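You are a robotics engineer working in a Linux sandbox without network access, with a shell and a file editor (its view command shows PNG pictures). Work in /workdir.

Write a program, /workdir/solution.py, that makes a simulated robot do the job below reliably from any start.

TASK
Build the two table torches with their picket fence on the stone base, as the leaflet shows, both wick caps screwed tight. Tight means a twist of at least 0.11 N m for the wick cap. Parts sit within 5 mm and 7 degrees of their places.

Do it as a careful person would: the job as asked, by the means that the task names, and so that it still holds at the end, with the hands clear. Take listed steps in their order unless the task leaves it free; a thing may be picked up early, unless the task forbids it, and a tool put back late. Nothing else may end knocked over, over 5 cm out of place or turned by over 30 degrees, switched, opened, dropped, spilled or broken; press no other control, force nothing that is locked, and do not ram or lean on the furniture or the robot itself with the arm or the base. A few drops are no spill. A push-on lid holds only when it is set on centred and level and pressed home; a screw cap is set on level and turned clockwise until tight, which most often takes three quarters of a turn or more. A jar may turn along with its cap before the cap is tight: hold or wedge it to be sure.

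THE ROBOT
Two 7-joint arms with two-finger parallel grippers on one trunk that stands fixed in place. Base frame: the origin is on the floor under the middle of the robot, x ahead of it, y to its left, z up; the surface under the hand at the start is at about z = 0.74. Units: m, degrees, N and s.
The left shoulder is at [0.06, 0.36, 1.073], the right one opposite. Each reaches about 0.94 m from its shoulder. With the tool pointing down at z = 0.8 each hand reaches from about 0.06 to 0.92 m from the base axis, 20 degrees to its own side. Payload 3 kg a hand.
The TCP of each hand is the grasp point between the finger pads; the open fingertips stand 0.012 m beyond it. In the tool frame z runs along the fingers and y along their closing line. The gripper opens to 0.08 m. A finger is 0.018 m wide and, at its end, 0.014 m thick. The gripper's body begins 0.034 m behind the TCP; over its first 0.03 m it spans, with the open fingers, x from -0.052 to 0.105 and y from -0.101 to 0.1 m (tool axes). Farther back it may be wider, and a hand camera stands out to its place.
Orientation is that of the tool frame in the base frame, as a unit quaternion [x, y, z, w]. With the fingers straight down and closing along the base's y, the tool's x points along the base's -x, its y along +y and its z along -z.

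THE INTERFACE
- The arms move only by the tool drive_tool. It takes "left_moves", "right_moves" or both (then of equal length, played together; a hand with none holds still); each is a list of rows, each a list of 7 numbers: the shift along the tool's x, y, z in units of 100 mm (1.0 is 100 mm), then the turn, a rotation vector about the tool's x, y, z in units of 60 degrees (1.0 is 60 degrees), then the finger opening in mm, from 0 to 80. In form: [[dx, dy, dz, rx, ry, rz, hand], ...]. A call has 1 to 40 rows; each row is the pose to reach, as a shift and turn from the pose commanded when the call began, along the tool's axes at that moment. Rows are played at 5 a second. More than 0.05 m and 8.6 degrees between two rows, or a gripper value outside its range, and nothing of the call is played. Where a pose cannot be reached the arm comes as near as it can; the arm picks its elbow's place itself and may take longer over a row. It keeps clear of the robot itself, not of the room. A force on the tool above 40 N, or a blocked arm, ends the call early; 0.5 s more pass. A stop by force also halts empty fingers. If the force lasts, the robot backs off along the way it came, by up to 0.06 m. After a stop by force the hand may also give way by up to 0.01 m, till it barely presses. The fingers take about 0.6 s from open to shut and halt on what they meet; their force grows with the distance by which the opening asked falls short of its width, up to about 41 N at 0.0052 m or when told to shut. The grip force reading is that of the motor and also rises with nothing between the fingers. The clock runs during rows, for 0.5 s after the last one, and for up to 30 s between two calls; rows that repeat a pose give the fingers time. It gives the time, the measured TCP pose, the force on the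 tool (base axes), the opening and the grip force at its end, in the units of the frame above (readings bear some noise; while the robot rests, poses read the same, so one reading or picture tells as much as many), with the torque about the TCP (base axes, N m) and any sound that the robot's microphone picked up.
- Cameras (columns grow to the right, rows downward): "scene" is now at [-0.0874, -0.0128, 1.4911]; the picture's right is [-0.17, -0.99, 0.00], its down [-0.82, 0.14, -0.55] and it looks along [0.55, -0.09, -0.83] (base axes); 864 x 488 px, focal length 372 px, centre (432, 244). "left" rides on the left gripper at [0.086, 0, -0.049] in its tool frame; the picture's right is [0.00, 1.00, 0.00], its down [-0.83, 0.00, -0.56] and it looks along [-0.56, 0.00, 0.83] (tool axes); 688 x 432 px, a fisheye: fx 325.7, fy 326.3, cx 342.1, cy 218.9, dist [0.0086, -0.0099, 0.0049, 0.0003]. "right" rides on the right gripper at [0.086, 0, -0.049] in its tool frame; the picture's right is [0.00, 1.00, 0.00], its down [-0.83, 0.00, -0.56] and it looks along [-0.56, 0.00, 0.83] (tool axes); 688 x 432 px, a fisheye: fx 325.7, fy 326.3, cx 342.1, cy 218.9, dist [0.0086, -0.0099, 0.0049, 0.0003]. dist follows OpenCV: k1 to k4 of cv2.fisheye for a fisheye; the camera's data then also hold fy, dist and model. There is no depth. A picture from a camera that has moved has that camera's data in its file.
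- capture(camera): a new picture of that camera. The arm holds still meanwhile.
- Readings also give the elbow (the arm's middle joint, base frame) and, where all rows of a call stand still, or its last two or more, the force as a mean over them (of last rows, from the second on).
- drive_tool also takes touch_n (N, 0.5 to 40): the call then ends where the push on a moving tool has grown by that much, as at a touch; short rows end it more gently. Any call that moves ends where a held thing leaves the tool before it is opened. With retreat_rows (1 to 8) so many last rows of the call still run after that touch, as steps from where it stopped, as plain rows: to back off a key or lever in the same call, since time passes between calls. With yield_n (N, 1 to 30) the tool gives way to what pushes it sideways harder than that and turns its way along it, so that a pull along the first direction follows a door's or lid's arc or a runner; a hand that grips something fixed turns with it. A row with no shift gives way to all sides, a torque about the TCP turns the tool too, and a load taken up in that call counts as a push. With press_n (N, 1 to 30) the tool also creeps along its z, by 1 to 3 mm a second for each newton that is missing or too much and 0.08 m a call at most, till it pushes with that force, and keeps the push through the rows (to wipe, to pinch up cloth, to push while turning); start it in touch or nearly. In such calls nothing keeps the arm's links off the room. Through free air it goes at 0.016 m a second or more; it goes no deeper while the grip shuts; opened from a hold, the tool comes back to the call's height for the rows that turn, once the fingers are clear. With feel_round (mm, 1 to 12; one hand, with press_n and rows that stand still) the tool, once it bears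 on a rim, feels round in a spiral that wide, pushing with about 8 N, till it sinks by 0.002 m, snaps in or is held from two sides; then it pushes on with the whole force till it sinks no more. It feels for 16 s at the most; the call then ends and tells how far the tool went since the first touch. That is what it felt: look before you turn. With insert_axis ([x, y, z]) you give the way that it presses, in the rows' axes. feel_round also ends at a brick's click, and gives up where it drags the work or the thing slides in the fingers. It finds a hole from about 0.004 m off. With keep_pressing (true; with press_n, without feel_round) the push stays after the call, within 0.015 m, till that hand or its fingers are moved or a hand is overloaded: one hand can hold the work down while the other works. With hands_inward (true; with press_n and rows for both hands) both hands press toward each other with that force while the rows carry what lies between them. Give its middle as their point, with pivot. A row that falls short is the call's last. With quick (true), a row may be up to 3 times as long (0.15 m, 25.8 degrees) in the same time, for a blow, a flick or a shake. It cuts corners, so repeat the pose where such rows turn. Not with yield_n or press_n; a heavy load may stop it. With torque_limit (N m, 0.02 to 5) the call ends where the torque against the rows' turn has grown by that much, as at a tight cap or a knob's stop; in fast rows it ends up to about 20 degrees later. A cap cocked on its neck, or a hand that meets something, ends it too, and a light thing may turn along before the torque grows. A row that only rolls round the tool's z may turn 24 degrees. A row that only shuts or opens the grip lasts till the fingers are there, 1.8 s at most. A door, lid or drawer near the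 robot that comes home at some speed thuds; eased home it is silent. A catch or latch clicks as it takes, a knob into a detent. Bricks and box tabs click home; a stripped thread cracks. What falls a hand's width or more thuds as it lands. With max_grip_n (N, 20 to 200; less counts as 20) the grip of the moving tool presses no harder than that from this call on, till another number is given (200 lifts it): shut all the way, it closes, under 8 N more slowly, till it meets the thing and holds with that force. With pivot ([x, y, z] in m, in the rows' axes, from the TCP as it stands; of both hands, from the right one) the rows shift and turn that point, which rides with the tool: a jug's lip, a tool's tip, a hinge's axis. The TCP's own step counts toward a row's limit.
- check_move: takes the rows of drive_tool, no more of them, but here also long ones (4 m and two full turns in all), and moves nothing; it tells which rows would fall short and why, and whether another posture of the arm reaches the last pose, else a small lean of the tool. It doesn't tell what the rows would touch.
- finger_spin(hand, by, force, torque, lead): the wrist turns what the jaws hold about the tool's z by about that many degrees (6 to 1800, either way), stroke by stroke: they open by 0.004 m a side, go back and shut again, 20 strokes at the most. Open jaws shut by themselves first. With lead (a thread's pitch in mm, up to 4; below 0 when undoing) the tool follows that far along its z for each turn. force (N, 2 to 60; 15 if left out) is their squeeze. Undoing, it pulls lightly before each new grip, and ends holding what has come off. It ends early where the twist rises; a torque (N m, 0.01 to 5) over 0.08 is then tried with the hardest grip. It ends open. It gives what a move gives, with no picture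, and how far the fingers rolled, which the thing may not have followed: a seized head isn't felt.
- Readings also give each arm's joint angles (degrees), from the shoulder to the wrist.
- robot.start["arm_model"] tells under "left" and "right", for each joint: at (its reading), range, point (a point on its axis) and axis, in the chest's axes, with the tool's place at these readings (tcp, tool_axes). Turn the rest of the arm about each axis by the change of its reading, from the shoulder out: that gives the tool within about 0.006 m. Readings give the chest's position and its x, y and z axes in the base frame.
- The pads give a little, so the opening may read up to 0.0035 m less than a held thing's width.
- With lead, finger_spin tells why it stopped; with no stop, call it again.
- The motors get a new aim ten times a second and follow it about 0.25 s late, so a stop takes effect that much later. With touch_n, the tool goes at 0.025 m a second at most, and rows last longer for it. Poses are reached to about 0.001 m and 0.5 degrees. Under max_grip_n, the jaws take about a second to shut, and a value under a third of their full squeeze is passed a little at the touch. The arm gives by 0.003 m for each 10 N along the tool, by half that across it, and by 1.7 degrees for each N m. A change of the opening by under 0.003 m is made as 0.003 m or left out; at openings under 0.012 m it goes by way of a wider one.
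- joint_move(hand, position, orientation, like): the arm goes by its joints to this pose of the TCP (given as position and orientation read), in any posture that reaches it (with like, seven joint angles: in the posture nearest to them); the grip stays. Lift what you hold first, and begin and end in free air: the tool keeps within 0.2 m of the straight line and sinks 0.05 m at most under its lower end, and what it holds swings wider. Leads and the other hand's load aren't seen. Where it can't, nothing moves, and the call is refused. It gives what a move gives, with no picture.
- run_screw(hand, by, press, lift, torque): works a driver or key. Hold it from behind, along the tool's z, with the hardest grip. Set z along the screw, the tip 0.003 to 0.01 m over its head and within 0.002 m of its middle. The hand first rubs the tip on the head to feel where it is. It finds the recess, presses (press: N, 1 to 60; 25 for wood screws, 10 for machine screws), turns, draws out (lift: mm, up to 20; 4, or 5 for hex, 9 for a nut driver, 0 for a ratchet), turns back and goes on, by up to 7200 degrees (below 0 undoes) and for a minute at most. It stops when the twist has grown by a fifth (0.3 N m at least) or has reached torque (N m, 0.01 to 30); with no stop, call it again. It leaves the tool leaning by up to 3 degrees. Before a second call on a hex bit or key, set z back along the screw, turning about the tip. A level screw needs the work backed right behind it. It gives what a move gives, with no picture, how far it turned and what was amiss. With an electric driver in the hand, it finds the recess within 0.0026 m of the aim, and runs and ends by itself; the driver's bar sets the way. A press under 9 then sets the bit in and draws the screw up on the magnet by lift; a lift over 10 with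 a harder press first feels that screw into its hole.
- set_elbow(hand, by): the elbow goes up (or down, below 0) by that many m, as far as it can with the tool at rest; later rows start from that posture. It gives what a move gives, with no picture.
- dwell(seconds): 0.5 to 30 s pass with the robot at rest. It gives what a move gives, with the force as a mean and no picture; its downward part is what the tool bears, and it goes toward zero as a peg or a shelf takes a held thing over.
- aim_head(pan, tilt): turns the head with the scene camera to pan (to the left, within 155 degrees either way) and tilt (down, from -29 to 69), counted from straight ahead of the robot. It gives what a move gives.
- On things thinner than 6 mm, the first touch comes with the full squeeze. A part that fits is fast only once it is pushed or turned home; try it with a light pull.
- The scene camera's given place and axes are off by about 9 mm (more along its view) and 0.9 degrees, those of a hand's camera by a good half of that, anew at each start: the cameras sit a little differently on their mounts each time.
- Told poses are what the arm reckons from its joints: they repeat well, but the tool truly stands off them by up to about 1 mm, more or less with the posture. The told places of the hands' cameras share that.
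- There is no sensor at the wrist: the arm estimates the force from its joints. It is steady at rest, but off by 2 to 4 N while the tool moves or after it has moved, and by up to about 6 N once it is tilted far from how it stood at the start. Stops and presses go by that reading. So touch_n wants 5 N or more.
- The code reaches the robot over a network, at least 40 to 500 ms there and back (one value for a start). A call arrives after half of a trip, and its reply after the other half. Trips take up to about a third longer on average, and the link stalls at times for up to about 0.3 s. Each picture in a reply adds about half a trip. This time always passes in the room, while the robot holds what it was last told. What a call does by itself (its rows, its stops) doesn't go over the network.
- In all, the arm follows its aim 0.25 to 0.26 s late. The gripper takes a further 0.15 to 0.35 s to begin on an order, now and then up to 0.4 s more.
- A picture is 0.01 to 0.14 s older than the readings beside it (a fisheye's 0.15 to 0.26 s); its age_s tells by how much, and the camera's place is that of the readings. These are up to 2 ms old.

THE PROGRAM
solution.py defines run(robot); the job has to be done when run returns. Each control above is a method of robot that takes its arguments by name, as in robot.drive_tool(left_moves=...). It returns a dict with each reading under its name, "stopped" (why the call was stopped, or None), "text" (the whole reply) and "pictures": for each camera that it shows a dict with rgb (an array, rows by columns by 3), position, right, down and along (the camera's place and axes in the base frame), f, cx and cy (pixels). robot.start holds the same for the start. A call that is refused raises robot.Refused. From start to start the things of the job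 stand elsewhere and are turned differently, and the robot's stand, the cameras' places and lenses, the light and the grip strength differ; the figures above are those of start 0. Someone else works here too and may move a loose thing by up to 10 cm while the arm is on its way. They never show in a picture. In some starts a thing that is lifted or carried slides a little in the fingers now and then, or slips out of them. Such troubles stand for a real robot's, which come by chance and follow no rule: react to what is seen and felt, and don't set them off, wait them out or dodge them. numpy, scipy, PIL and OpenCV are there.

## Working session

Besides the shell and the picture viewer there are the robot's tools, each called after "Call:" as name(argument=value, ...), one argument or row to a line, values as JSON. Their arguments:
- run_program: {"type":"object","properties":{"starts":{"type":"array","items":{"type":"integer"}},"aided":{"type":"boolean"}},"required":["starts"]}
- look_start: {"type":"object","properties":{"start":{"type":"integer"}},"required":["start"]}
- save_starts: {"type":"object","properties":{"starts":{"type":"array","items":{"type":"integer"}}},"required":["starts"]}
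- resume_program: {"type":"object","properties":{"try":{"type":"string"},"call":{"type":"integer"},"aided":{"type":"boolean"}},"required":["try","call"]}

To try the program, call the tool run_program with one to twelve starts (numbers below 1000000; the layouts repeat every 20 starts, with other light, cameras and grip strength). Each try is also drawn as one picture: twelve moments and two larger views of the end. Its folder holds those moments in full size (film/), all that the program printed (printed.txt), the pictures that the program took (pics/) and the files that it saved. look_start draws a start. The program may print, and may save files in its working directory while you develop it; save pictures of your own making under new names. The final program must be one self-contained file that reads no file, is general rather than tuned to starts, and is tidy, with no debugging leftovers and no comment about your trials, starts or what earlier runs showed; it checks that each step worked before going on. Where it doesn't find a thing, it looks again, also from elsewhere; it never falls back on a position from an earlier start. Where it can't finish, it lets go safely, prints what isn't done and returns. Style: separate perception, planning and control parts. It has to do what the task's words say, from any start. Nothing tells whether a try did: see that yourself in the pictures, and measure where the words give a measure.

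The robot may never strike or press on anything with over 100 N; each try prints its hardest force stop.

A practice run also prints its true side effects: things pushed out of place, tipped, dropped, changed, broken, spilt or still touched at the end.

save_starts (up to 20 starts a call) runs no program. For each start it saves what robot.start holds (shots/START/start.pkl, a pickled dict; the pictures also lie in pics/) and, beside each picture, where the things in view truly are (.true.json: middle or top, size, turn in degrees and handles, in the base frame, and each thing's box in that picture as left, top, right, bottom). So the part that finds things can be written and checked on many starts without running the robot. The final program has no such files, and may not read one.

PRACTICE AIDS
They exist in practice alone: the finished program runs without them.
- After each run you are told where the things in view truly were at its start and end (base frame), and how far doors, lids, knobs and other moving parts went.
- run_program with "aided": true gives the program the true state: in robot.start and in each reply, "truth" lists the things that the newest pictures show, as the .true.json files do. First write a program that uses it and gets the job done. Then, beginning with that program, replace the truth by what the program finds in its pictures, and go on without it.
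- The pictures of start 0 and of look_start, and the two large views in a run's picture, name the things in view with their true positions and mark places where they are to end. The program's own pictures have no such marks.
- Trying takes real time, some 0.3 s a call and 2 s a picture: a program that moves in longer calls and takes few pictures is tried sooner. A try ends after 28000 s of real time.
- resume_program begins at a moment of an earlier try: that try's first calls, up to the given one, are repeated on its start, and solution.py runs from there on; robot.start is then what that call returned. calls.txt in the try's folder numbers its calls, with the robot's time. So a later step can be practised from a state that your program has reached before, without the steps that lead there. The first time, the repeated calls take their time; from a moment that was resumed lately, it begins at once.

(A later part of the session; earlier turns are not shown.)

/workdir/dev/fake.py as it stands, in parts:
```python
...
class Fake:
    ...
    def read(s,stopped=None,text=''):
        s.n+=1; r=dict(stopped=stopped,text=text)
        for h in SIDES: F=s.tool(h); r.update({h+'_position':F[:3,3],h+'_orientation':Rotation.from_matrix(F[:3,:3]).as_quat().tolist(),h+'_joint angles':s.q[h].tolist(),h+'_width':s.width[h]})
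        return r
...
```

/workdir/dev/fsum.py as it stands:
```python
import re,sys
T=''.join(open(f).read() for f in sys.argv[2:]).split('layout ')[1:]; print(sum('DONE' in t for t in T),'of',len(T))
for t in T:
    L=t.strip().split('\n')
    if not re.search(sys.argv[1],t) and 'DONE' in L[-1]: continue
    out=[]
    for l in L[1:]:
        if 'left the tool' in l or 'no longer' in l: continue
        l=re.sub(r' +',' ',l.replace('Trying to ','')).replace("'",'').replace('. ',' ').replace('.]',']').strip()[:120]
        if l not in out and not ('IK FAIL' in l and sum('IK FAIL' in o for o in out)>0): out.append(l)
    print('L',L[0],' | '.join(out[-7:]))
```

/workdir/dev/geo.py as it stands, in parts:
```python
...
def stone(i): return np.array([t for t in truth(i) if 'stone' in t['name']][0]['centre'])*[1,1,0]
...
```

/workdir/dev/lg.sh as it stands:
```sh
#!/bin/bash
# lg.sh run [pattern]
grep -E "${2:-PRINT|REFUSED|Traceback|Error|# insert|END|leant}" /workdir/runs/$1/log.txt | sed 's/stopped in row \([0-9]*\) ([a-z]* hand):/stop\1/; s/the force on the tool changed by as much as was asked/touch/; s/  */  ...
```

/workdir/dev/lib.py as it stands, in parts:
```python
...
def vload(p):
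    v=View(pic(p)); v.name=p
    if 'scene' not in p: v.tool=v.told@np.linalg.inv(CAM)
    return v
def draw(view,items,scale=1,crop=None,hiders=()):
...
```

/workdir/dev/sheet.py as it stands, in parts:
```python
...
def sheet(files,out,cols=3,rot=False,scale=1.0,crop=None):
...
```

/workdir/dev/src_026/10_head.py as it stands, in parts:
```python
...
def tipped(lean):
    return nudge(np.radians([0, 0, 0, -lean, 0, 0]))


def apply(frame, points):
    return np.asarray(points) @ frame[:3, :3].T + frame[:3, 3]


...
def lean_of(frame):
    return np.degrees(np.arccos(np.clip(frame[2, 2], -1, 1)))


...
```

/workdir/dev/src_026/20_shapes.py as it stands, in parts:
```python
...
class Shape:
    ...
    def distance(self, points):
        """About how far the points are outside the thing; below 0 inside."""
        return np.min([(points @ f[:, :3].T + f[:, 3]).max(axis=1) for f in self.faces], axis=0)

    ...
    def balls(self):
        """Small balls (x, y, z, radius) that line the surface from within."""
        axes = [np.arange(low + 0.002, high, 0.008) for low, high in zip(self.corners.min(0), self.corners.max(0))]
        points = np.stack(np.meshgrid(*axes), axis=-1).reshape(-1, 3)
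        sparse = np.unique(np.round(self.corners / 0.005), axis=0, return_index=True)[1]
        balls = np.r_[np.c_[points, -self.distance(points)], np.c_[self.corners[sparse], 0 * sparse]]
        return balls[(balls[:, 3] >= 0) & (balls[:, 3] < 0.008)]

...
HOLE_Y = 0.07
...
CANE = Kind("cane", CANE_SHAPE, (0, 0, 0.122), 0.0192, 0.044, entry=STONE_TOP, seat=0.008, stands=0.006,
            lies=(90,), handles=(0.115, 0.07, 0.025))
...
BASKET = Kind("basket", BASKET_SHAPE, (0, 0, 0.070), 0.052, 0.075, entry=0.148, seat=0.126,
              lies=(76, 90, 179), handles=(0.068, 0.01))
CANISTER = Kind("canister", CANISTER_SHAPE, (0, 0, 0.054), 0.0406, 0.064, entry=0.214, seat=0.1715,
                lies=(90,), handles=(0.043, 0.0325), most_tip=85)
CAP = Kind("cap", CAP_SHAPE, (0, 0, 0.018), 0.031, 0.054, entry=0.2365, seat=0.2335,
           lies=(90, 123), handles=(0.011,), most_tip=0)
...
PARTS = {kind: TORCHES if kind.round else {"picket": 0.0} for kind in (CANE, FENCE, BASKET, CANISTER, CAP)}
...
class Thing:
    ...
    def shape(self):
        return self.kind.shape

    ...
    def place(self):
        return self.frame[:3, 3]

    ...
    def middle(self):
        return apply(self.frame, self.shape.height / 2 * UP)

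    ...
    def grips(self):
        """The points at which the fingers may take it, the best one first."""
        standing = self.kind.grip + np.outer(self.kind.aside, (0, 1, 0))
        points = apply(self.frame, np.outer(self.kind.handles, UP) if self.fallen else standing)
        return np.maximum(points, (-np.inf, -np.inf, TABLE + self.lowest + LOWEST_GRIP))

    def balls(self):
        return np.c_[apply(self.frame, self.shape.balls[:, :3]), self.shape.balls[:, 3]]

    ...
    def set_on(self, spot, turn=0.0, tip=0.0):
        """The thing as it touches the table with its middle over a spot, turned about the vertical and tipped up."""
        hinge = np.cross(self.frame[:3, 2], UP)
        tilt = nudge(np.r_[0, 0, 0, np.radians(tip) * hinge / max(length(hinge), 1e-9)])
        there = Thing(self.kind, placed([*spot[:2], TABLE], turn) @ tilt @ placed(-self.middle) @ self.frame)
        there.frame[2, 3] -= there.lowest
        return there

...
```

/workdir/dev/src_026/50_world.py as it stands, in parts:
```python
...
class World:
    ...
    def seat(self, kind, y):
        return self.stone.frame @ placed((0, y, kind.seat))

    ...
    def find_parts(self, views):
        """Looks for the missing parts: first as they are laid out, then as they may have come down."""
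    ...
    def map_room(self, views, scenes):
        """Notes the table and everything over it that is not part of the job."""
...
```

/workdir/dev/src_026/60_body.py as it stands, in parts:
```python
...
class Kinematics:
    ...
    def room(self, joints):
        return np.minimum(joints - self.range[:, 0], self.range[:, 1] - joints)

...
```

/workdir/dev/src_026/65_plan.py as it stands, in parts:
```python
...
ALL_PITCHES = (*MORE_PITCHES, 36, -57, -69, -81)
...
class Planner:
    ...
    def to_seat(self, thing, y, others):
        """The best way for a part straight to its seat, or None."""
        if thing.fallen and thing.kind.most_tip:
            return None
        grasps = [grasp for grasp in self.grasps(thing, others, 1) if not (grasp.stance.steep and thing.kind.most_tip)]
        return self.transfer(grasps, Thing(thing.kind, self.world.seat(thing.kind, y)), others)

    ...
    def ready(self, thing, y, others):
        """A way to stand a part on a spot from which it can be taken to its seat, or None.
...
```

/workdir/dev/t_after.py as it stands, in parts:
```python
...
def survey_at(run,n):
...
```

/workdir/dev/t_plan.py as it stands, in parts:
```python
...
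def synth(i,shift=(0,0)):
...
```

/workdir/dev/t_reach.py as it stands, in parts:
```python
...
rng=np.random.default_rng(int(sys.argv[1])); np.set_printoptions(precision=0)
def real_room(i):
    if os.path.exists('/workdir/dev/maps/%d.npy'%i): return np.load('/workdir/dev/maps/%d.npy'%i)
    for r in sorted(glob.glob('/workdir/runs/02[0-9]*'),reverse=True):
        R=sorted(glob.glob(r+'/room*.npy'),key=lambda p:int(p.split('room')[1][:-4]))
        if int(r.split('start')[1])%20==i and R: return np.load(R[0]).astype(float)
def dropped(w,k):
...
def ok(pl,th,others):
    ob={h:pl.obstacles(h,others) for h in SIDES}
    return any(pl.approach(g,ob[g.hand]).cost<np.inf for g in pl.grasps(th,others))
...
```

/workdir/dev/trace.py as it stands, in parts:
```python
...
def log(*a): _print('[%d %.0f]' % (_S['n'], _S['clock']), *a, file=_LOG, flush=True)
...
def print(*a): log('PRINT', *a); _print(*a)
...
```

View /workdir/runs/026_start514/film.png

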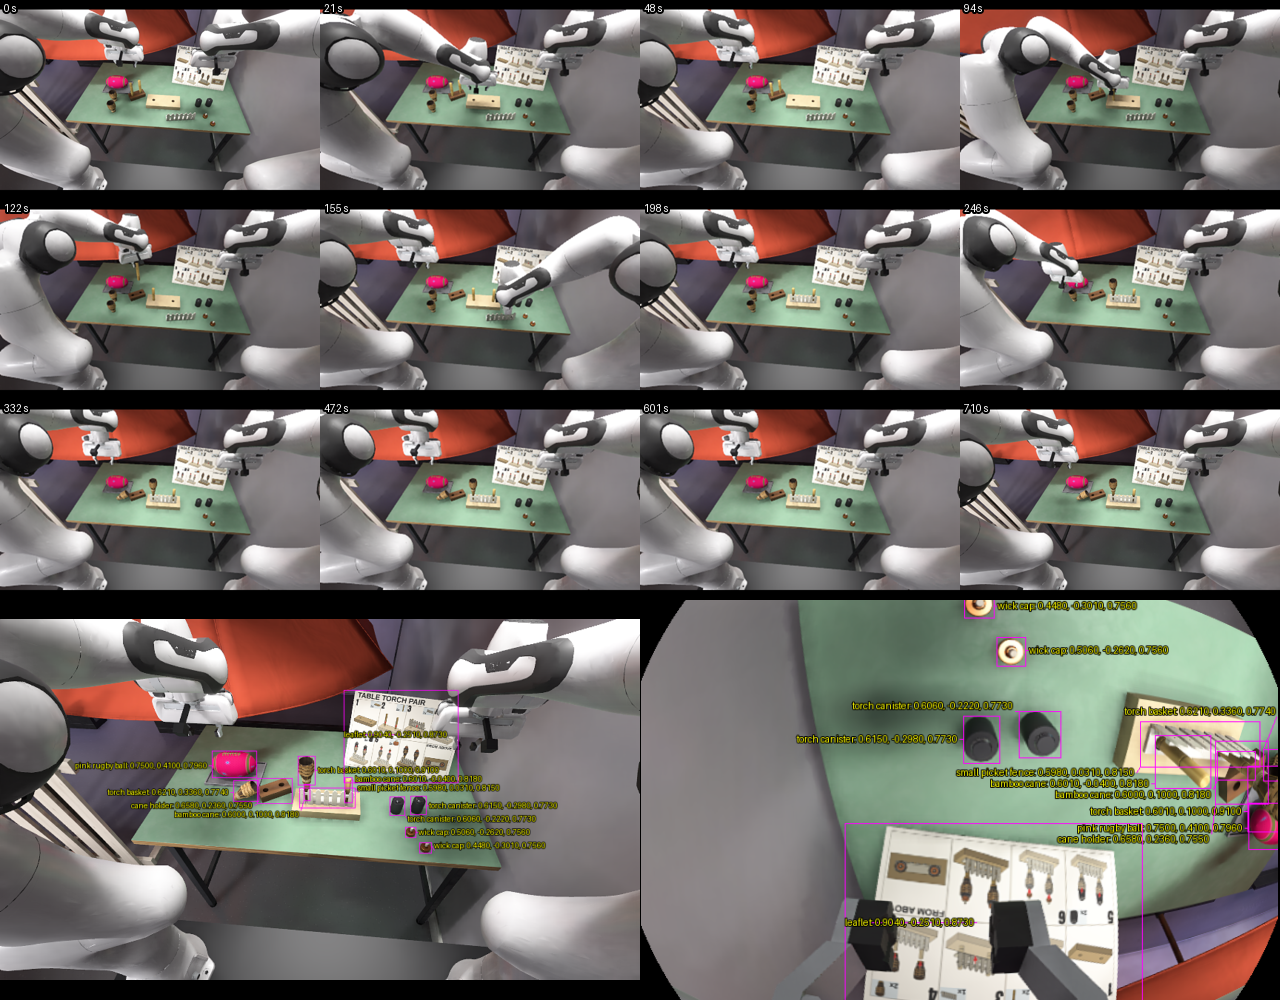

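```bash
cd /workdir/dev; python3 fsum.py 'HIT|IK FAIL|dear' fa.txt; cat > t_514.py <<'EOF'
from t_after import *
import lib,pickle
run='/workdir/runs/026_start514'
w,V=survey_at(run,145); w.find_parts(V); w.map_room(V,[vload(p) for p in glob.glob(run+'/pics/*scene.png')])
th=[t for t in w.loose if t.kind is BASKET][0]; print(th.middle*1000,lean_of(th.frame),th.heading,th.grips()*1000)
pickle.dump(dict(room=w.room,table=w.table,sides=w.sides,stone=w.stone.frame,built=[(k.name,y,t.frame) for (k,y),t in w.built.items()],loose=[(t.kind.name,t.frame) for t in w.loose]),open('c514.pkl','wb'))
sheet([draw(v,[(th.shape,th.frame)],scale=2,crop=(500,400)) for v in V[:6]],'/workdir/view/a.png',cols=3)
EOF
python3 t_514.py; cat t_plan.py | head -30
```

```text
9 of 15
L 4 ready canister [17 7] l0 -> [ 14 -38] l0 cost 2.1 | dear fence [-13 -13] cost 5.9 | TELE basket [-12 24] | TELE cap [ -3 -30] | -> DONE 261 calls 62s
L 5 swing home | TELE fence [-11 -4] | TELE cap [14 -7] | TELE cap [-15 -28] | IK FAIL right [-15 -28 6] [-15 7 25 166 2 32 8] | fit the right cap: there is no clear way for the cap. | -> [fit the right cap] 254 calls 210s
L 8 IK FAIL right [-17 -30 13] [-41 -26 69 166 48 34 88] | fit the left canister: the right arm fell short. | TELE canister [ 2 -18] | DROP canister l90 [ 2 -20 2] | ready canister [ 2 -20] l90 -> [ 2 -41] l5 cost 1.2 | swing home | -> DONE 364 calls 47s
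L 9 DROP cane l90 [ 0 -9 5] | ready cane [ 0 -9] l90 -> [-12 -36] l180 cost 3.6 | IK FAIL right [-12 -37 11] [-20 -8 27 166 -16 27 -48] | HIT right -2 [-12 -37 9] pitch -12 [fit, pick, pick, feel, drive] | fit the right cane: the right arm fell short. | HIT right -0 [-12 -37 3] pitch -12 [work, clear_hands, set_down, feel, drive] | -> [fit the right cane] 94 calls 79s
L 12 DROP basket l179 [ 5 11 8] | fit the left basket: there is no clear way for the basket. | -> [fit the left basket] 112 calls 633s
L 13 ready cane [3 4] l90 -> [-10 -42] l180 cost 4.1 | HIT right -0 [-10 -41 11] pitch 12 [fit, pick, pick, feel, drive] | set_elbow | HIT right -9 [-2 -9 23] pitch 132 [insert, sight, slide, move, drive] | IK FAIL right [-2 -9 22] [ 12 51 35 130 -154 145 118] | fit the right cane: the right arm fell short. | -> [fit the right cane] 103 calls 24s
L 14 ready cane [-15 21] l90 -> [-12 22] l180 cost 2.6 | HIT left -2 [-11 21 10] pitch -0 [fit, pick, pick, feel, drive] | IK FAIL left [-0 -6 29] [ 10 57 44 47 -10 111 45] | fit the right cane: the left arm fell short. | HIT left -2 [-11 21 1] pitch 0 [set_down, let_go, set_fingers, move, drive] | ready cane [-11 21] l180 -> [-12 22] l180 cost 0.9 | -> [fit the right cane] 149 calls 56s
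L 16 set_elbow | HIT right 0 [ 11 -25 11] pitch 0 [fit, pick, pick, feel, drive] | HIT right -0 [ 11 -24 6] pitch -0 [pick, pick, take, move, drive] | HIT right -2 [ 11 -25 1] pitch 0 [set_down, let_go, set_fingers, move, drive] | ready cane [ 11 -25] l180 -> [ 11 -24] l180 cost 1.0 | HIT right 0 [ 11 -24 11] pitch 0 [fit, pick, pick, feel, drive] | -> [fit the right cane] 246 calls 52s
[621. 337. 774.] 60.813996338590954 105.45211521276288 [[627. 317. 786.]
 [613. 366. 758.]]
from lib import *
from geo import start,truth,stone
from types import SimpleNamespace as NS
LIKE=eval(os.environ.get('LIKE','(-25,-15,25,135,5,60,0)'))
def boxpts(F,sx,sy,h):
    g=np.stack(np.meshgrid(np.linspace(-sx/2,sx/2,int(sx/.01)+1),np.linspace(-sy/2,sy/2,int(sy/.01)+1),np.linspace(0,h,int(h/.01)+1)),-1).reshape(-1,3)
    g=g[(np.abs(g[:,0])>sx/2-1e-6)|(np.abs(g[:,1])>sy/2-1e-6)|(g[:,2]>h-1e-6)]; return apply(F,g)
def synth(i,shift=(0,0)):
    T={}
    for t in truth(i): t=dict(t); t['centre']=np.array(t['centre'])+[*shift,0]; T.setdefault(t['name'].split()[-1],[]).append(t)
    c=T['stone'][0]['centre']; P=[]; T.setdefault('leaflet',[dict(centre=c+[.32,-.27,0],yaw=-90,size=[.42,.193])])
    for n,h in (('leaflet',.25),('holder',.03)):
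        t=T[n][0]; P.append(boxpts(placed([*t['centre'][:2],TABLE],t['yaw']),*t['size'][:2],h))
    P.append(boxpts(placed([c[0]+.15,c[1]+.38,TABLE]),.14,.22,.02)); u=np.random.default_rng(0).normal(size=(1200,3)); P.append(u/length(u)[:,None]*[.06,.095,.07]+[c[0]+.145,c[1]+.38,.80])
    rim,d=trace(np.array([(.105,.7,0),(.116,.314,0),(.2,.2,0),(.568,-.234,0),(.9,.7,0)])+[c[0],c[1],PARASOL_RIM],.012)
    P+=[rim+r*(np.cross(UP,d)+UP) for r in (0,.02,.04,.06)]
    P=np.concatenate(P); P=P[P[:,0]<c[0]+.3]
    w=NS(room=np.c_[P,np.full(len(P),.003)],sides=(c[1]-.555,c[1]+.62),stone=Thing(STONE,true_frame('stone',T['stone'][0])))
    V=World(); V.__dict__.update(w.__dict__); w=V; w.middle=c[:2]; w.table=np.stack(np.meshgrid(np.arange(c[0]-.12,c[0]+.26,CELL),np.arange(c[1]-.475,c[1]+.54,CELL),indexing='ij'),-1).reshape(-1,2)
    w.loose=[Thing(k,true_frame(k.name,t)) for k in PARTS for t in T.get(k.name,[])]
    st=start(i); K={h:Kinematics(st,h) for h in SIDES}; parked={}
    for h in SIDES:
        q=np.array(LIKE,float); parked[h]=K[h].follow(q,glide(K[h].forward(q)[0],park_stance(h,c).frame))[-1]
    return w,Planner({h:NS(kinematics=K[h],park=park_stance(h,c),parked=parked[h]) for h in SIDES},w)
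if __name__=='__main__':
  for i in map(int,sys.argv[1:]):
    w,pl=synth(i); built=[w.stone]; loose=list(w.loose); print('start',i,w.stone.place[:2],len(loose),pl.parked['right'].round())
    for k in PARTS:
        for th,y in zip(sorted([t for t in loose if t.kind is k],key=lambda t:-t.place[1]),(HOLE_Y,-HOLE_Y) if k.round else (0,)):
            goal=w.stone.frame@placed([0,y,k.seat]); loose.remove(th); t=time.time(); p=pl.to_seat(th,y,built+loose); g=p and p.grasp; h=0
```

View /workdir/view/a.png

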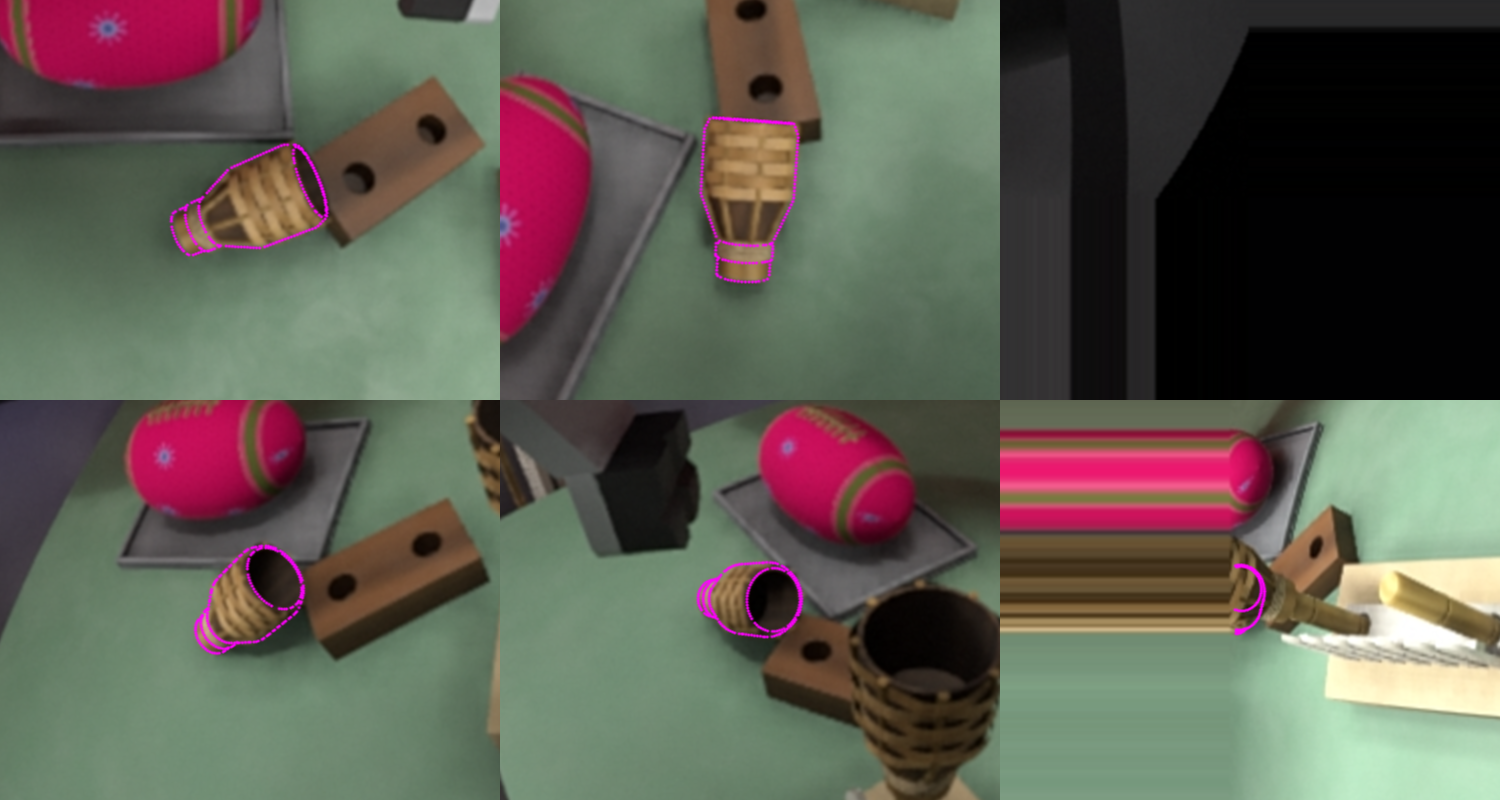

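```bash
cd /workdir/dev; cat > t_none.py <<'EOF'
# t_none.py seed layouts : collects the dropped parts for which no grasp can be approached
from t_reach import *
N=collections.Counter(); out=[]
for i in map(int,sys.argv[2:]):
    w,pl=synth(i); c=w.stone.place; w.room=real_room(i)
    for k in (CANE,BASKET,BASKET,CANISTER,CANISTER,CAP,CAP)*3:
        th,built,loose,y=dropped(w,k)
        if lean_of(th.frame)>170: continue
        N['all']+=1; N[k.name]+=1
        if ok(pl,th,built): continue
        N['none']+=1; P=lib.PITCHES,lib.MORE_PITCHES,lib.ALL_PITCHES; lib.PITCHES=lib.MORE_PITCHES=lib.ALL_PITCHES=(*ALL_PITCHES,48,60,72); a=ok(pl,th,built); lib.PITCHES,lib.MORE_PITCHES,lib.ALL_PITCHES=P; N['pitch']+=a
        out.append((i,k.name,th.frame,[(t.kind.name,t.frame) for t in built],[(t.kind.name,t.frame) for t in loose],y,a))
        print(i,c[0].round(2),k.name,'l%.0f h%.0f z%.0f'%(lean_of(th.frame),th.heading,th.lowest*1000),(th.middle-c)[:2]*100,'pitch'*a,flush=True)
print(N); pickle.dump(out,open('none%s.pkl'%sys.argv[1],'wb'))
EOF
(timeout 570 python3 t_none.py 1 0 1 2 3 4 5 6 7 8 9 > o1.txt 2>&1 &); timeout 570 python3 t_none.py 2 10 11 12 13 14 15 16 17 18 19 > o2.txt 2>&1; sleep 5; cat o1.txt o2.txt
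```

```text
0 0.45 canister l90 h-89 z37 [-4. -9.] 
0 0.45 cap l0 h0 z37 [-4. -4.] 
0 0.45 cap l90 h12 z0 [ -3. -14.] 
0 0.45 cane l90 h-79 z0 [-10.  29.] 
0 0.45 basket l90 h142 z0 [-14.  30.] 
1 0.45 cap l90 h-42 z37 [5. 4.] 
2 0.6 canister l90 h-85 z0 [14. 14.] 
2 0.6 cap l0 h0 z37 [5. 7.] 
2 0.6 basket l76 h37 z37 [ 4. -0.] 
3 0.5 cap l0 h0 z37 [5. 5.] 
3 0.5 canister l90 h15 z0 [10. 11.] 
4 0.6 cane l90 h-101 z0 [-9. 10.] 
4 0.6 canister l90 h-24 z0 [19.  6.] 
4 0.6 canister l90 h-37 z37 [ 4. 11.] 
4 0.6 canister l0 h0 z37 [4. 2.] 
4 0.6 canister l90 h11 z0 [11.  3.] 
5 0.45 basket l0 h0 z0 [ 4. 38.] pitch
5 0.45 cap l0 h0 z37 [4. 8.] 
5 0.45 basket l90 h122 z37 [4. 5.] 
5 0.45 cap l0 h0 z0 [ 8. -9.] 
5 0.45 cap l0 h0 z0 [ 8. -7.] 
7 0.55 cane l90 h74 z0 [ 7. 21.] 
7 0.55 cap l0 h0 z37 [-4.  6.] 
7 0.55 canister l90 h-25 z37 [  5. -10.] 
10 0.5 canister l90 h105 z0 [ 9. -5.] 
10 0.5 canister l0 h0 z37 [ 4. -4.] 
10 0.5 cap l90 h-47 z37 [3. 7.] 
11 0.55 cap l90 h-46 z0 [ 14. -10.] 
11 0.55 cap l0 h0 z37 [5. 1.] 
12 0.5 cane l90 h18 z0 [ 4. 16.] 
14 0.6 basket l90 h-77 z0 [-9.  1.] 
14 0.6 cap l90 h-8 z37 [3. 9.] 
15 0.55 canister l90 h-64 z37 [4. 9.] 
16 0.6 cap l90 h-101 z0 [ 8. -6.] 
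16 0.6 cap l0 h0 z37 [ 1. 11.] 
18 0.75 canister l90 h4 z0 [12. -4.] 
18 0.75 canister l90 h-148 z0 [ 13. -11.] 
18 0.75 basket l0 h0 z37 [ 3. -5.] 
18 0.75 cap l123 h1 z37 [ 4. -5.] 
18 0.75 canister l0 h0 z37 [5. 5.] 
19 0.6 canister l90 h-94 z0 [ 9. 12.] 
19 0.6 canister l0 h0 z37 [5. 4.] 
19 0.6 cane l90 h-76 z0 [ 6. 30.] 
19 0.6 canister l0 h0 z37 [ 4. -2.] 
Counter({'all': 201, 'canister': 60, 'cap': 60, 'basket': 51, 'cane': 30, 'none': 20, 'pitch': 0})
```

```bash
cd /workdir/dev; cat > t_slips.py <<'EOF'
import glob,re,os
for run in sorted(glob.glob('/workdir/runs/02[0267-9]*')+glob.glob('/workdir/runs/03*')):
    if not os.path.exists(run+'/log.txt'): continue
    L=open(run+'/log.txt').read().split('\n')
    for i,l in enumerate(L):
        if 'left the tool' in l and 'PRINT' not in l:
            prev=[x for x in L[:i] if ' drive' in x][-3:]; plan=[x for x in L[:i] if '# way_to_seat' in x or '# ready' in x]
            nxt=[x for x in L[i:] if '# find_parts' in x][:1]; P=lambda x:re.search(r'p=\[(.*?)\]',x)[1].split()
            kind=re.search(r'(cane|fence|basket|canister|cap) at (\[.*?\]) (l\d+)',plan[-1]) if plan else None
            print(run[-12:],kind and kind.groups(),'t',l.split()[1],'from',prev[-1].split()[1],[round(float(v)) for v in P(prev[-1])],'at',[round(float(v)) for v in P(l)],re.search(r'row \d+',l)[0],'->',kind and nxt and re.findall(r"'(%s [^']*)'"%kind[1],nxt[0]))
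EOF
python3 t_slips.py
```

```text
020_start100 None t 256] from 254] [540, 222, 1055] at [503, 92, 1055] row 5 -> None
020_start100 None t 327] from 324] [550, -300, 1055] at [549, -300, 834] row 14 -> None
020_start109 None t 171] from 168] [492, 289, 1054] at [501, -39, 1056] row 12 -> None
020_start109 None t 296] from 290] [658, 151, 758] at [658, 151, 981] row 33 -> None
022_start203 ('basket', '[-10.  20.]', 'l0') t 214] from 212] [396, 182, 810] at [396, 181, 898] row 7 -> ['basket -11,32', 'basket -11,20']
022_start204 ('canister', '[ 15. -37.]', 'l0') t 357] from 356] [746, -337, 793] at [746, -338, 872] row 6 -> ['canister lean 90 hd 67 z 0 11,-42']
022_start204 ('canister', '[ 11. -42.]', 'l90') t 462] from 459] [718, -328, 856] at [717, -329, 800] row 12 -> ['canister lean 90 hd 64 z 0 12,-37']
022_start204 ('cap', '[-11. -34.]', 'l0') t 708] from 706] [486, -314, 1016] at [554, -72, 1017] row 9 -> ['cap -13,-28', 'cap lean 123 hd 43 z 0 -12,-6']
022_start204 ('cap', '[ -3. -25.]', 'l123') t 1468] from 1464] [549, -244, 869] at [550, -244, 799] row 15 -> ['cap lean 83 hd -136 z -7 -13,-27']
022_start215 ('canister', '[ -9. -40.]', 'l0') t 317] from 314] [458, -423, 794] at [460, -423, 994] row 15 -> ['canister lean 90 hd 97 z 0 -10,-19']
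026_start500 ('canister', '[ -7. -27.]', 'l0') t 340] from 338] [377, -290, 794] at [376, -291, 867] row 6 -> ['canister lean 90 hd 135 z 0 -3,-32']
026_start506 ('basket', '[-5. 39.]', 'l0') t 224] from 221] [552, 418, 811] at [552, 419, 936] row 9 -> ['basket -5,39']
026_start506 ('cap', '[ -9. -34.]', 'l0') t 403] from 401] [513, -308, 758] at [513, -307, 857] row 7 -> ['cap -9,-34', 'cap 3,-27']
026_start510 ('canister', '[ -8. -44.]', 'l0') t 400] from 398] [416, -407, 794] at [415, -407, 899] row 8 -> ['canister lean 90 hd 177 z 0 2,-45']
026_start514 ('basket', '[ 0. 37.]', 'l0') t 259] from 256] [604, 394, 811] at [604, 394, 918] row 8 -> ['basket lean 61 hd 105 z 0 2,31']
026_start517 ('canister', '[  7. -31.]', 'l0') t 377] from 373] [572, -278, 794] at [572, -277, 1034] row 17 -> ['canister -6,-39', 'canister lean 94 hd 152 z 0 10,-33']
026_start517 ('canister', '[ 10. -33.]', 'l94') t 465] from 463] [604, -295, 952] at [417, -224, 952] row 7 -> ['canister -6,-39', 'canister lean 90 hd -121 z 0 -5,-28']
026_start519 ('fence', '[-15.   5.]', 'l0') t 161] from 159] [428, 82, 975] at [531, 46, 975] row 5 -> ['fence -8,3']
026_start519 ('basket', '[-9. 26.]', 'l0') t 272] from 271] [505, 294, 810] at [504, 293, 870] row 5 -> ['basket 1,40', 'basket -10,27']
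```

```bash
cd /workdir/dev; cat > t_near.py <<'EOF'
# t_near.py seed layouts : parts that topple near their own place; which have no grasp (G) or no plan (P)
from t_reach import *
def toppled(w,k):
    c=w.stone.place; two=[t for t in w.loose if t.kind is k]; rng.shuffle(two); old=two[0]; order=list(PARTS); j=order.index(k); second=rng.random()<.5
    y=-HOLE_Y if second else HOLE_Y
    built=[w.stone]+[Thing(q,w.seat(q,a)) for q in order[:j] for a in PARTS[q].values()]+[Thing(k,w.seat(k,HOLE_Y))]*second
    loose=[t for t in w.loose if order.index(t.kind)>j]+[two[1]]*(not second); lean=rng.choice([l for l in k.lies if l<170])
    for n in range(900):
        th=Thing(k,tipped(lean)).set_on(old.place[:2]+rng.normal(size=2)*.07,rng.uniform(-180,180)); B=th.balls()
        if min(o.shape.distance(apply(np.linalg.inv(o.frame),B[:,:3])).min() for o in built+loose)>.0 and cdist(B[:,:2],w.room[w.room[:,2]<.8,:2]).min()>.001 and th.middle[0]>c[0]-.19 and abs(th.middle[1]-c[1])<.53: break
    return th,built,loose,y
if __name__=='__main__':
  N=collections.Counter(); out=[]; FULL=int(os.environ.get('FULL',0))
  for i in map(int,sys.argv[2:]):
    w,pl=synth(i); c=w.stone.place; w.room=real_room(i)
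    for k in (CANE,BASKET,BASKET,CANISTER,CANISTER,CAP)*int(os.environ.get('REP',3)):
        th,built,loose,y=toppled(w,k); N['all']+=1; t0=time.time(); O=built+loose
        if not ok(pl,th,O): tag='G' if not ok(pl,th,built) else 'N'
        elif FULL and not (pl.to_seat(th,y,O) or pl.ready(th,y,O)): tag='P'
        else:
            if time.time()-t0>40: print('slow',i,k.name,time.time()-t0)
            continue
        N[tag]+=1; out.append((i,k.name,th.frame,[(t.kind.name,t.frame) for t in built],[(t.kind.name,t.frame) for t in loose],y,tag))
        print(tag,i,c[0].round(2),k.name,'l%.0f h%.0f'%(lean_of(th.frame),th.heading),(th.middle-c)[:2]*100,'%.0fs'%(time.time()-t0),flush=True); pickle.dump(out,open('near%s.pkl'%sys.argv[1],'wb'))
  print(N)
EOF
(REP=4 timeout 570 python3 t_near.py 1 0 1 2 3 4 5 6 7 8 9 > o1.txt 2>&1 &); REP=4 timeout 570 python3 t_near.py 2 10 11 12 13 14 15 16 17 18 19 > o2.txt 2>&1; sleep 8; cat o1.txt o2.txt
```

```text
N 0 0.45 cane l90 h-158 [-3. 22.] 3s
N 0 0.45 cane l90 h-118 [ 3. 29.] 2s
G 0 0.45 basket l76 h166 [15. 25.] 0s
N 0 0.45 cane l90 h22 [ 1. 24.] 2s
G 0 0.45 basket l90 h-59 [12. 17.] 10s
N 1 0.45 cane l90 h13 [-4. 20.] 2s
G 1 0.45 basket l90 h77 [-0. 42.] 0s
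G 1 0.45 basket l90 h-130 [-2. 18.] 1s
G 1 0.45 cane l90 h96 [ 7. 30.] 1s
N 1 0.45 basket l90 h100 [-14.  41.] 2s
N 1 0.45 cane l90 h73 [-10.  21.] 2s
N 1 0.45 basket l76 h98 [-17.  43.] 1s
G 2 0.6 canister l90 h-82 [  5. -50.] 3s
N 2 0.6 cane l90 h-95 [-8. 27.] 2s
G 2 0.6 cane l90 h-162 [ 7. 29.] 1s
N 3 0.5 basket l76 h147 [-10.  30.] 2s
G 3 0.5 cane l90 h150 [ 2. 24.] 3s
N 3 0.5 basket l76 h-1 [-9. 32.] 1s
G 3 0.5 cane l90 h137 [17. 21.] 13s
G 4 0.6 cane l90 h136 [ 5. 25.] 2s
G 4 0.6 basket l90 h-114 [-4. 25.] 1s
G 4 0.6 canister l90 h-141 [29.  8.] 0s
G 4 0.6 canister l90 h-43 [22. 13.] 8s
G 4 0.6 basket l76 h103 [-10.  -4.] 1s
G 4 0.6 canister l90 h-114 [13. 22.] 2s
N 4 0.6 cane l90 h-54 [ 3. 29.] 2s
G 4 0.6 canister l90 h-136 [14. 13.] 11s
G 4 0.6 canister l90 h82 [21.  8.] 2s
G 4 0.6 canister l90 h-167 [23.  1.] 0s
G 4 0.6 canister l90 h41 [21. -1.] 1s
G 5 0.45 cane l90 h-22 [28.  7.] 30s
G 5 0.45 cane l90 h80 [20. 24.] 3s
G 5 0.45 cane l90 h-27 [22. 19.] 11s
G 10 0.5 cane l90 h110 [ 2. 31.] 3s
G 10 0.5 basket l76 h81 [ 7. 19.] 5s
N 10 0.5 cane l90 h64 [-3. 24.] 2s
G 10 0.5 basket l76 h-67 [ 3. 35.] 0s
G 10 0.5 canister l90 h-106 [ 12. -47.] 2s
G 11 0.55 cane l90 h-173 [23. 16.] 8s
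G 11 0.55 cane l90 h106 [19. 13.] 1s
G 11 0.55 cane l90 h170 [13. 21.] 1s
G 11 0.55 cap l123 h-33 [ 9. -7.] 3s
N 11 0.55 cane l90 h-10 [ 5. 27.] 1s
N 12 0.5 basket l76 h53 [-10.  16.] 1s
N 12 0.5 cane l90 h41 [-8. 19.] 2s
N 12 0.5 cane l90 h28 [-7. 16.] 2s
N 13 0.55 cane l90 h67 [-3. 28.] 1s
G 13 0.55 basket l76 h-57 [25. 10.] 3s
N 14 0.6 cane l90 h-57 [ 2. 23.] 2s
N 14 0.6 basket l90 h166 [ 2. 32.] 0s
N 14 0.6 basket l76 h13 [-0. 43.] 0s
G 15 0.55 cane l90 h46 [ 3. 28.] 2s
N 16 0.6 cane l90 h87 [-1. 26.] 2s
G 16 0.6 basket l76 h-144 [ 8. 22.] 1s
G 16 0.6 canister l90 h-146 [-13. -52.] 0s
G 17 0.5 basket l76 h143 [24. 17.] 4s
G 17 0.5 canister l90 h-87 [  8. -15.] 2s
N 17 0.5 canister l90 h-172 [ -2. -44.] 3s
G 17 0.5 basket l90 h-38 [17. 15.] 5s
N 17 0.5 canister l90 h-51 [  3. -35.] 1s
N 17 0.5 cane l90 h-89 [-3. 31.] 2s
G 17 0.5 basket l90 h-120 [31. 22.] 5s
N 19 0.6 cane l90 h2 [ 8. 37.] 1s
N 19 0.6 cane l90 h16 [-6. 30.] 2s
G 19 0.6 basket l76 h-160 [ 4. 31.] 1s
G 19 0.6 basket l90 h42 [11. 38.] 0s
G 19 0.6 cane l90 h53 [ 2. 33.] 2s
Counter({'all': 240, 'G': 19, 'N': 15})
```

```bash
cd /workdir/dev; W=250 ./lg.sh 026_start510 '# (way_to|ready|find_parts)|PRINT|END' 230 | tail -16; ./lg.sh 026_start510 'fit canister' 200 | awk -F'[][]' '{print}' | grep -E 'lean (8|9)[0-9]' | grep -vE 'sup 0\.[0-4]' | tail -12; cat x_hook.py x_real.py
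```

```text
[150 323] # way_to_seat r canister at [ -1. -40.] l0 y105 p0 sk0 o64 -> [-0. -7.] l0 y45 p0 z0.966 cost 1.05 via 10 cpu 1.2
[154 335] PRINT Trying to fit the right canister: the canister is no longer where it was.
[180 376] # find_parts ['canister -8,-44', 'cap -7,-32', 'cap -3,-17'] cpu 1.9
[180 376] # way_to_seat r canister at [ -8. -44.] l0 y-105 p12 sk0 o64 -> [-0. -7.] l0 y0 p12 z0.966 cost 1.56 via 10 cpu 1.2
[187 400] PRINT Trying to fit the right canister: stop8 the held thing left the tool; the commanded pose is now the measured one.
[213 440] # find_parts ['cap -7,-32', 'cap -3,-17', 'canister lean 90 hd 177 z 0 2,-45'] cpu 15.4
[213 440] # ready ('canister', 'r canister at [ 2. -45.] l90 y-93 p24 sk90 o79 -> [ 2. -41.] l90 y-93 p24 z0.761 cost 4.51 via 10') cpu 38.2
[228 504] # ready ('canister', 'r canister at [ 2. -41.] l90 y-93 p24 sk0 o56 -> [ 8. -37.] l5 y90 p-61 z0.785 cost 1.46 via 11') cpu 10.2
[230 519] PRINT Trying to fit the right canister: the canister is no longer where it was.
[256 559] # find_parts ['cap -7,-32', 'cap -3,-17', 'canister lean 90 hd 177 z 0 2,-40'] cpu 13.8
[256 559] # ready ('canister', 'r canister at [ 2. -40.] l90 y191 p12 sk15 o63 -> [ 2. -41.] l5 y60 p-73 z0.785 cost 5.58 via 01') cpu 13.9
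[273 645] # way_to_seat r canister at [ 2. -41.] l0 y-60 p24 sk0 o64 -> [-0. -7.] l0 y0 p24 z0.966 cost 2.01 via 10 cpu 3.8
[293 688] # way_to_seat r cap at [ -7. -32.] l0 y15 p0 sk0 o54 -> [0. 7.] l0 y0 p0 z0.992 cost 0.58 via 00 cpu 3.3
[355 909] # way_to_seat r cap at [ -3. -17.] l0 y60 p0 sk0 o54 -> [-0. -7.] l0 y0 p0 z0.992 cost 1.16 via 00 cpu 0.9
[422 1101] PRINT Both torches are built and their caps are tight.
[422 1101] END cpu 179
[217 481] fit canister n1 sup 0.91 at [ 482.6 -416.3 761. ] lean 90.0 yaw -95.2 by [-0.1 0. -0.2] [ 0. 0.2 -0. ] 
[256 559] fit canister n10 sup 0.66 at [ 491.9 -372.1 760.8] lean 90.0 yaw -93.2 by [-3.8 0.2 -3.7] [ 0. 3.2 -0. ] 
[256 559] fit canister n10 sup 0.68 at [ 492.2 -373.6 761. ] lean 91.5 yaw -91.8 by [-2.2 0. -3.4] [-1.5 1.8 0.8] 
[256 559] fit canister n10 sup 0.52 at [ 547.7 -374.9 760.1] lean 90.4 yaw 88.7 by [0.9 0.9 7.9] [-0.4 1.3 -0.3] 
[256 559] fit canister n10 sup 0.51 at [ 547.7 -374.9 760.3] lean 90.6 yaw 88.8 by [-0.9 0.7 9.1] [-0.6 1.2 0.1] 
[256 559] fit canister n10 sup 0.61 at [ 492.1 -373. 761.1] lean 90.0 yaw -95.4 by [15.4 -0.1 4.1] [ -0. -24.6 0. ] 
[256 559] fit canister n10 sup 0.65 at [ 491.9 -372. 760.8] lean 90.0 yaw -93.3 by [-1.9 0.2 0.1] [ 0. 3.3 -0. ] 
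[256 559] fit canister n10 sup 0.71 at [ 492.1 -373.6 760.9] lean 91.3 yaw -91.8 by [-0.3 0.1 0.3] [-1.3 1.8 1.5] 
[259 597] fit canister n1 sup 0.81 at [ 491.4 -372.8 761. ] lean 90.0 yaw -93.4 by [ 0.8 0. -0.4] [-0. 0.2 -0. ] 
[259 597] fit canister n1 sup 0.81 at [ 491.4 -372.8 761. ] lean 90.0 yaw -93.4 by [ 0.8 0. -0.4] [-0. 0.2 -0. ] 
[261 602] fit canister n1 sup 0.90 at [ 490. -371.8 761. ] lean 90.0 yaw -94.6 by [-0.9 0. -1.5] [-0. 1.1 -0. ] 
[261 602] fit canister n1 sup 0.90 at [ 490. -371.8 761. ] lean 90.0 yaw -94.6 by [-0.9 0. -1.5] [-0. 1.2 -0. ] 
# opens the fingers at a chosen row while a part is carried
_D = dict(rows=None)
_drive = Arm.drive; _init = Job.__init__
def _in(s, r): _init(s, r); _D['job'] = s
Job.__init__ = _in
def _dr(s, frames, **o):
    if _D['rows'] is None or not _D['job'].load or 'max_grip_n' in o: return _drive(s, frames, **o)
    if _D['rows'] >= len(frames): _D['rows'] -= len(frames); return _drive(s, frames, **o)
    k = _D['rows']; _D['rows'] = None
    if k > 30: _drive(s, frames[:k - 10], **o); frames = frames[k - 10:]; k = 10
    frames = (list(frames) + [frames[-1]] * 3)[:k + 3]; frames[:1] = glide(s.frame, frames[0]); rows = [s.row(f) for f in frames]
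    s.opening = s.width + .012
    for r in rows[-4:]: r[6] = min(80, 1000 * s.opening)
    s.call('drive_tool', **{s.hand + '_moves': rows}); log('DROP at', s.frame[:3, 3] * 1000)
    return 'the held thing left the tool'
Arm.drive = _dr
# the real job with drops at random rows
_P = dict(cane=.2, fence=.2, basket=.25, canister=.3, cap=1.0); _done = set(); _pick = Job.pick; _lg = Job.let_go
def _pk(s, plan):
    if 'rng' not in _D: _D['rng'] = np.random.default_rng(int(s.world.stone.place[0] * 1e8))
    th, rng = plan.grasp.thing, _D['rng']; _D['rows'] = None
    if s.seat and s.seat[0] is th.kind and plan.goal.lowest > .005 and s.seat not in _done:
        _done.add(s.seat)
        if rng.random() < _P[th.kind.name]:
            n = int((th.kind.entry + .04) / .015 + length(th.place - plan.goal.place) / .03) + 8
            _D['rows'] = int(rng.integers(3, n)); log('# will drop', th.kind.name, _D['rows'], n)
    return _pick(s, plan)
Job.pick = _pk
def _l(s): _D['rows'] = None; return _lg(s)
Job.let_go = _l
```

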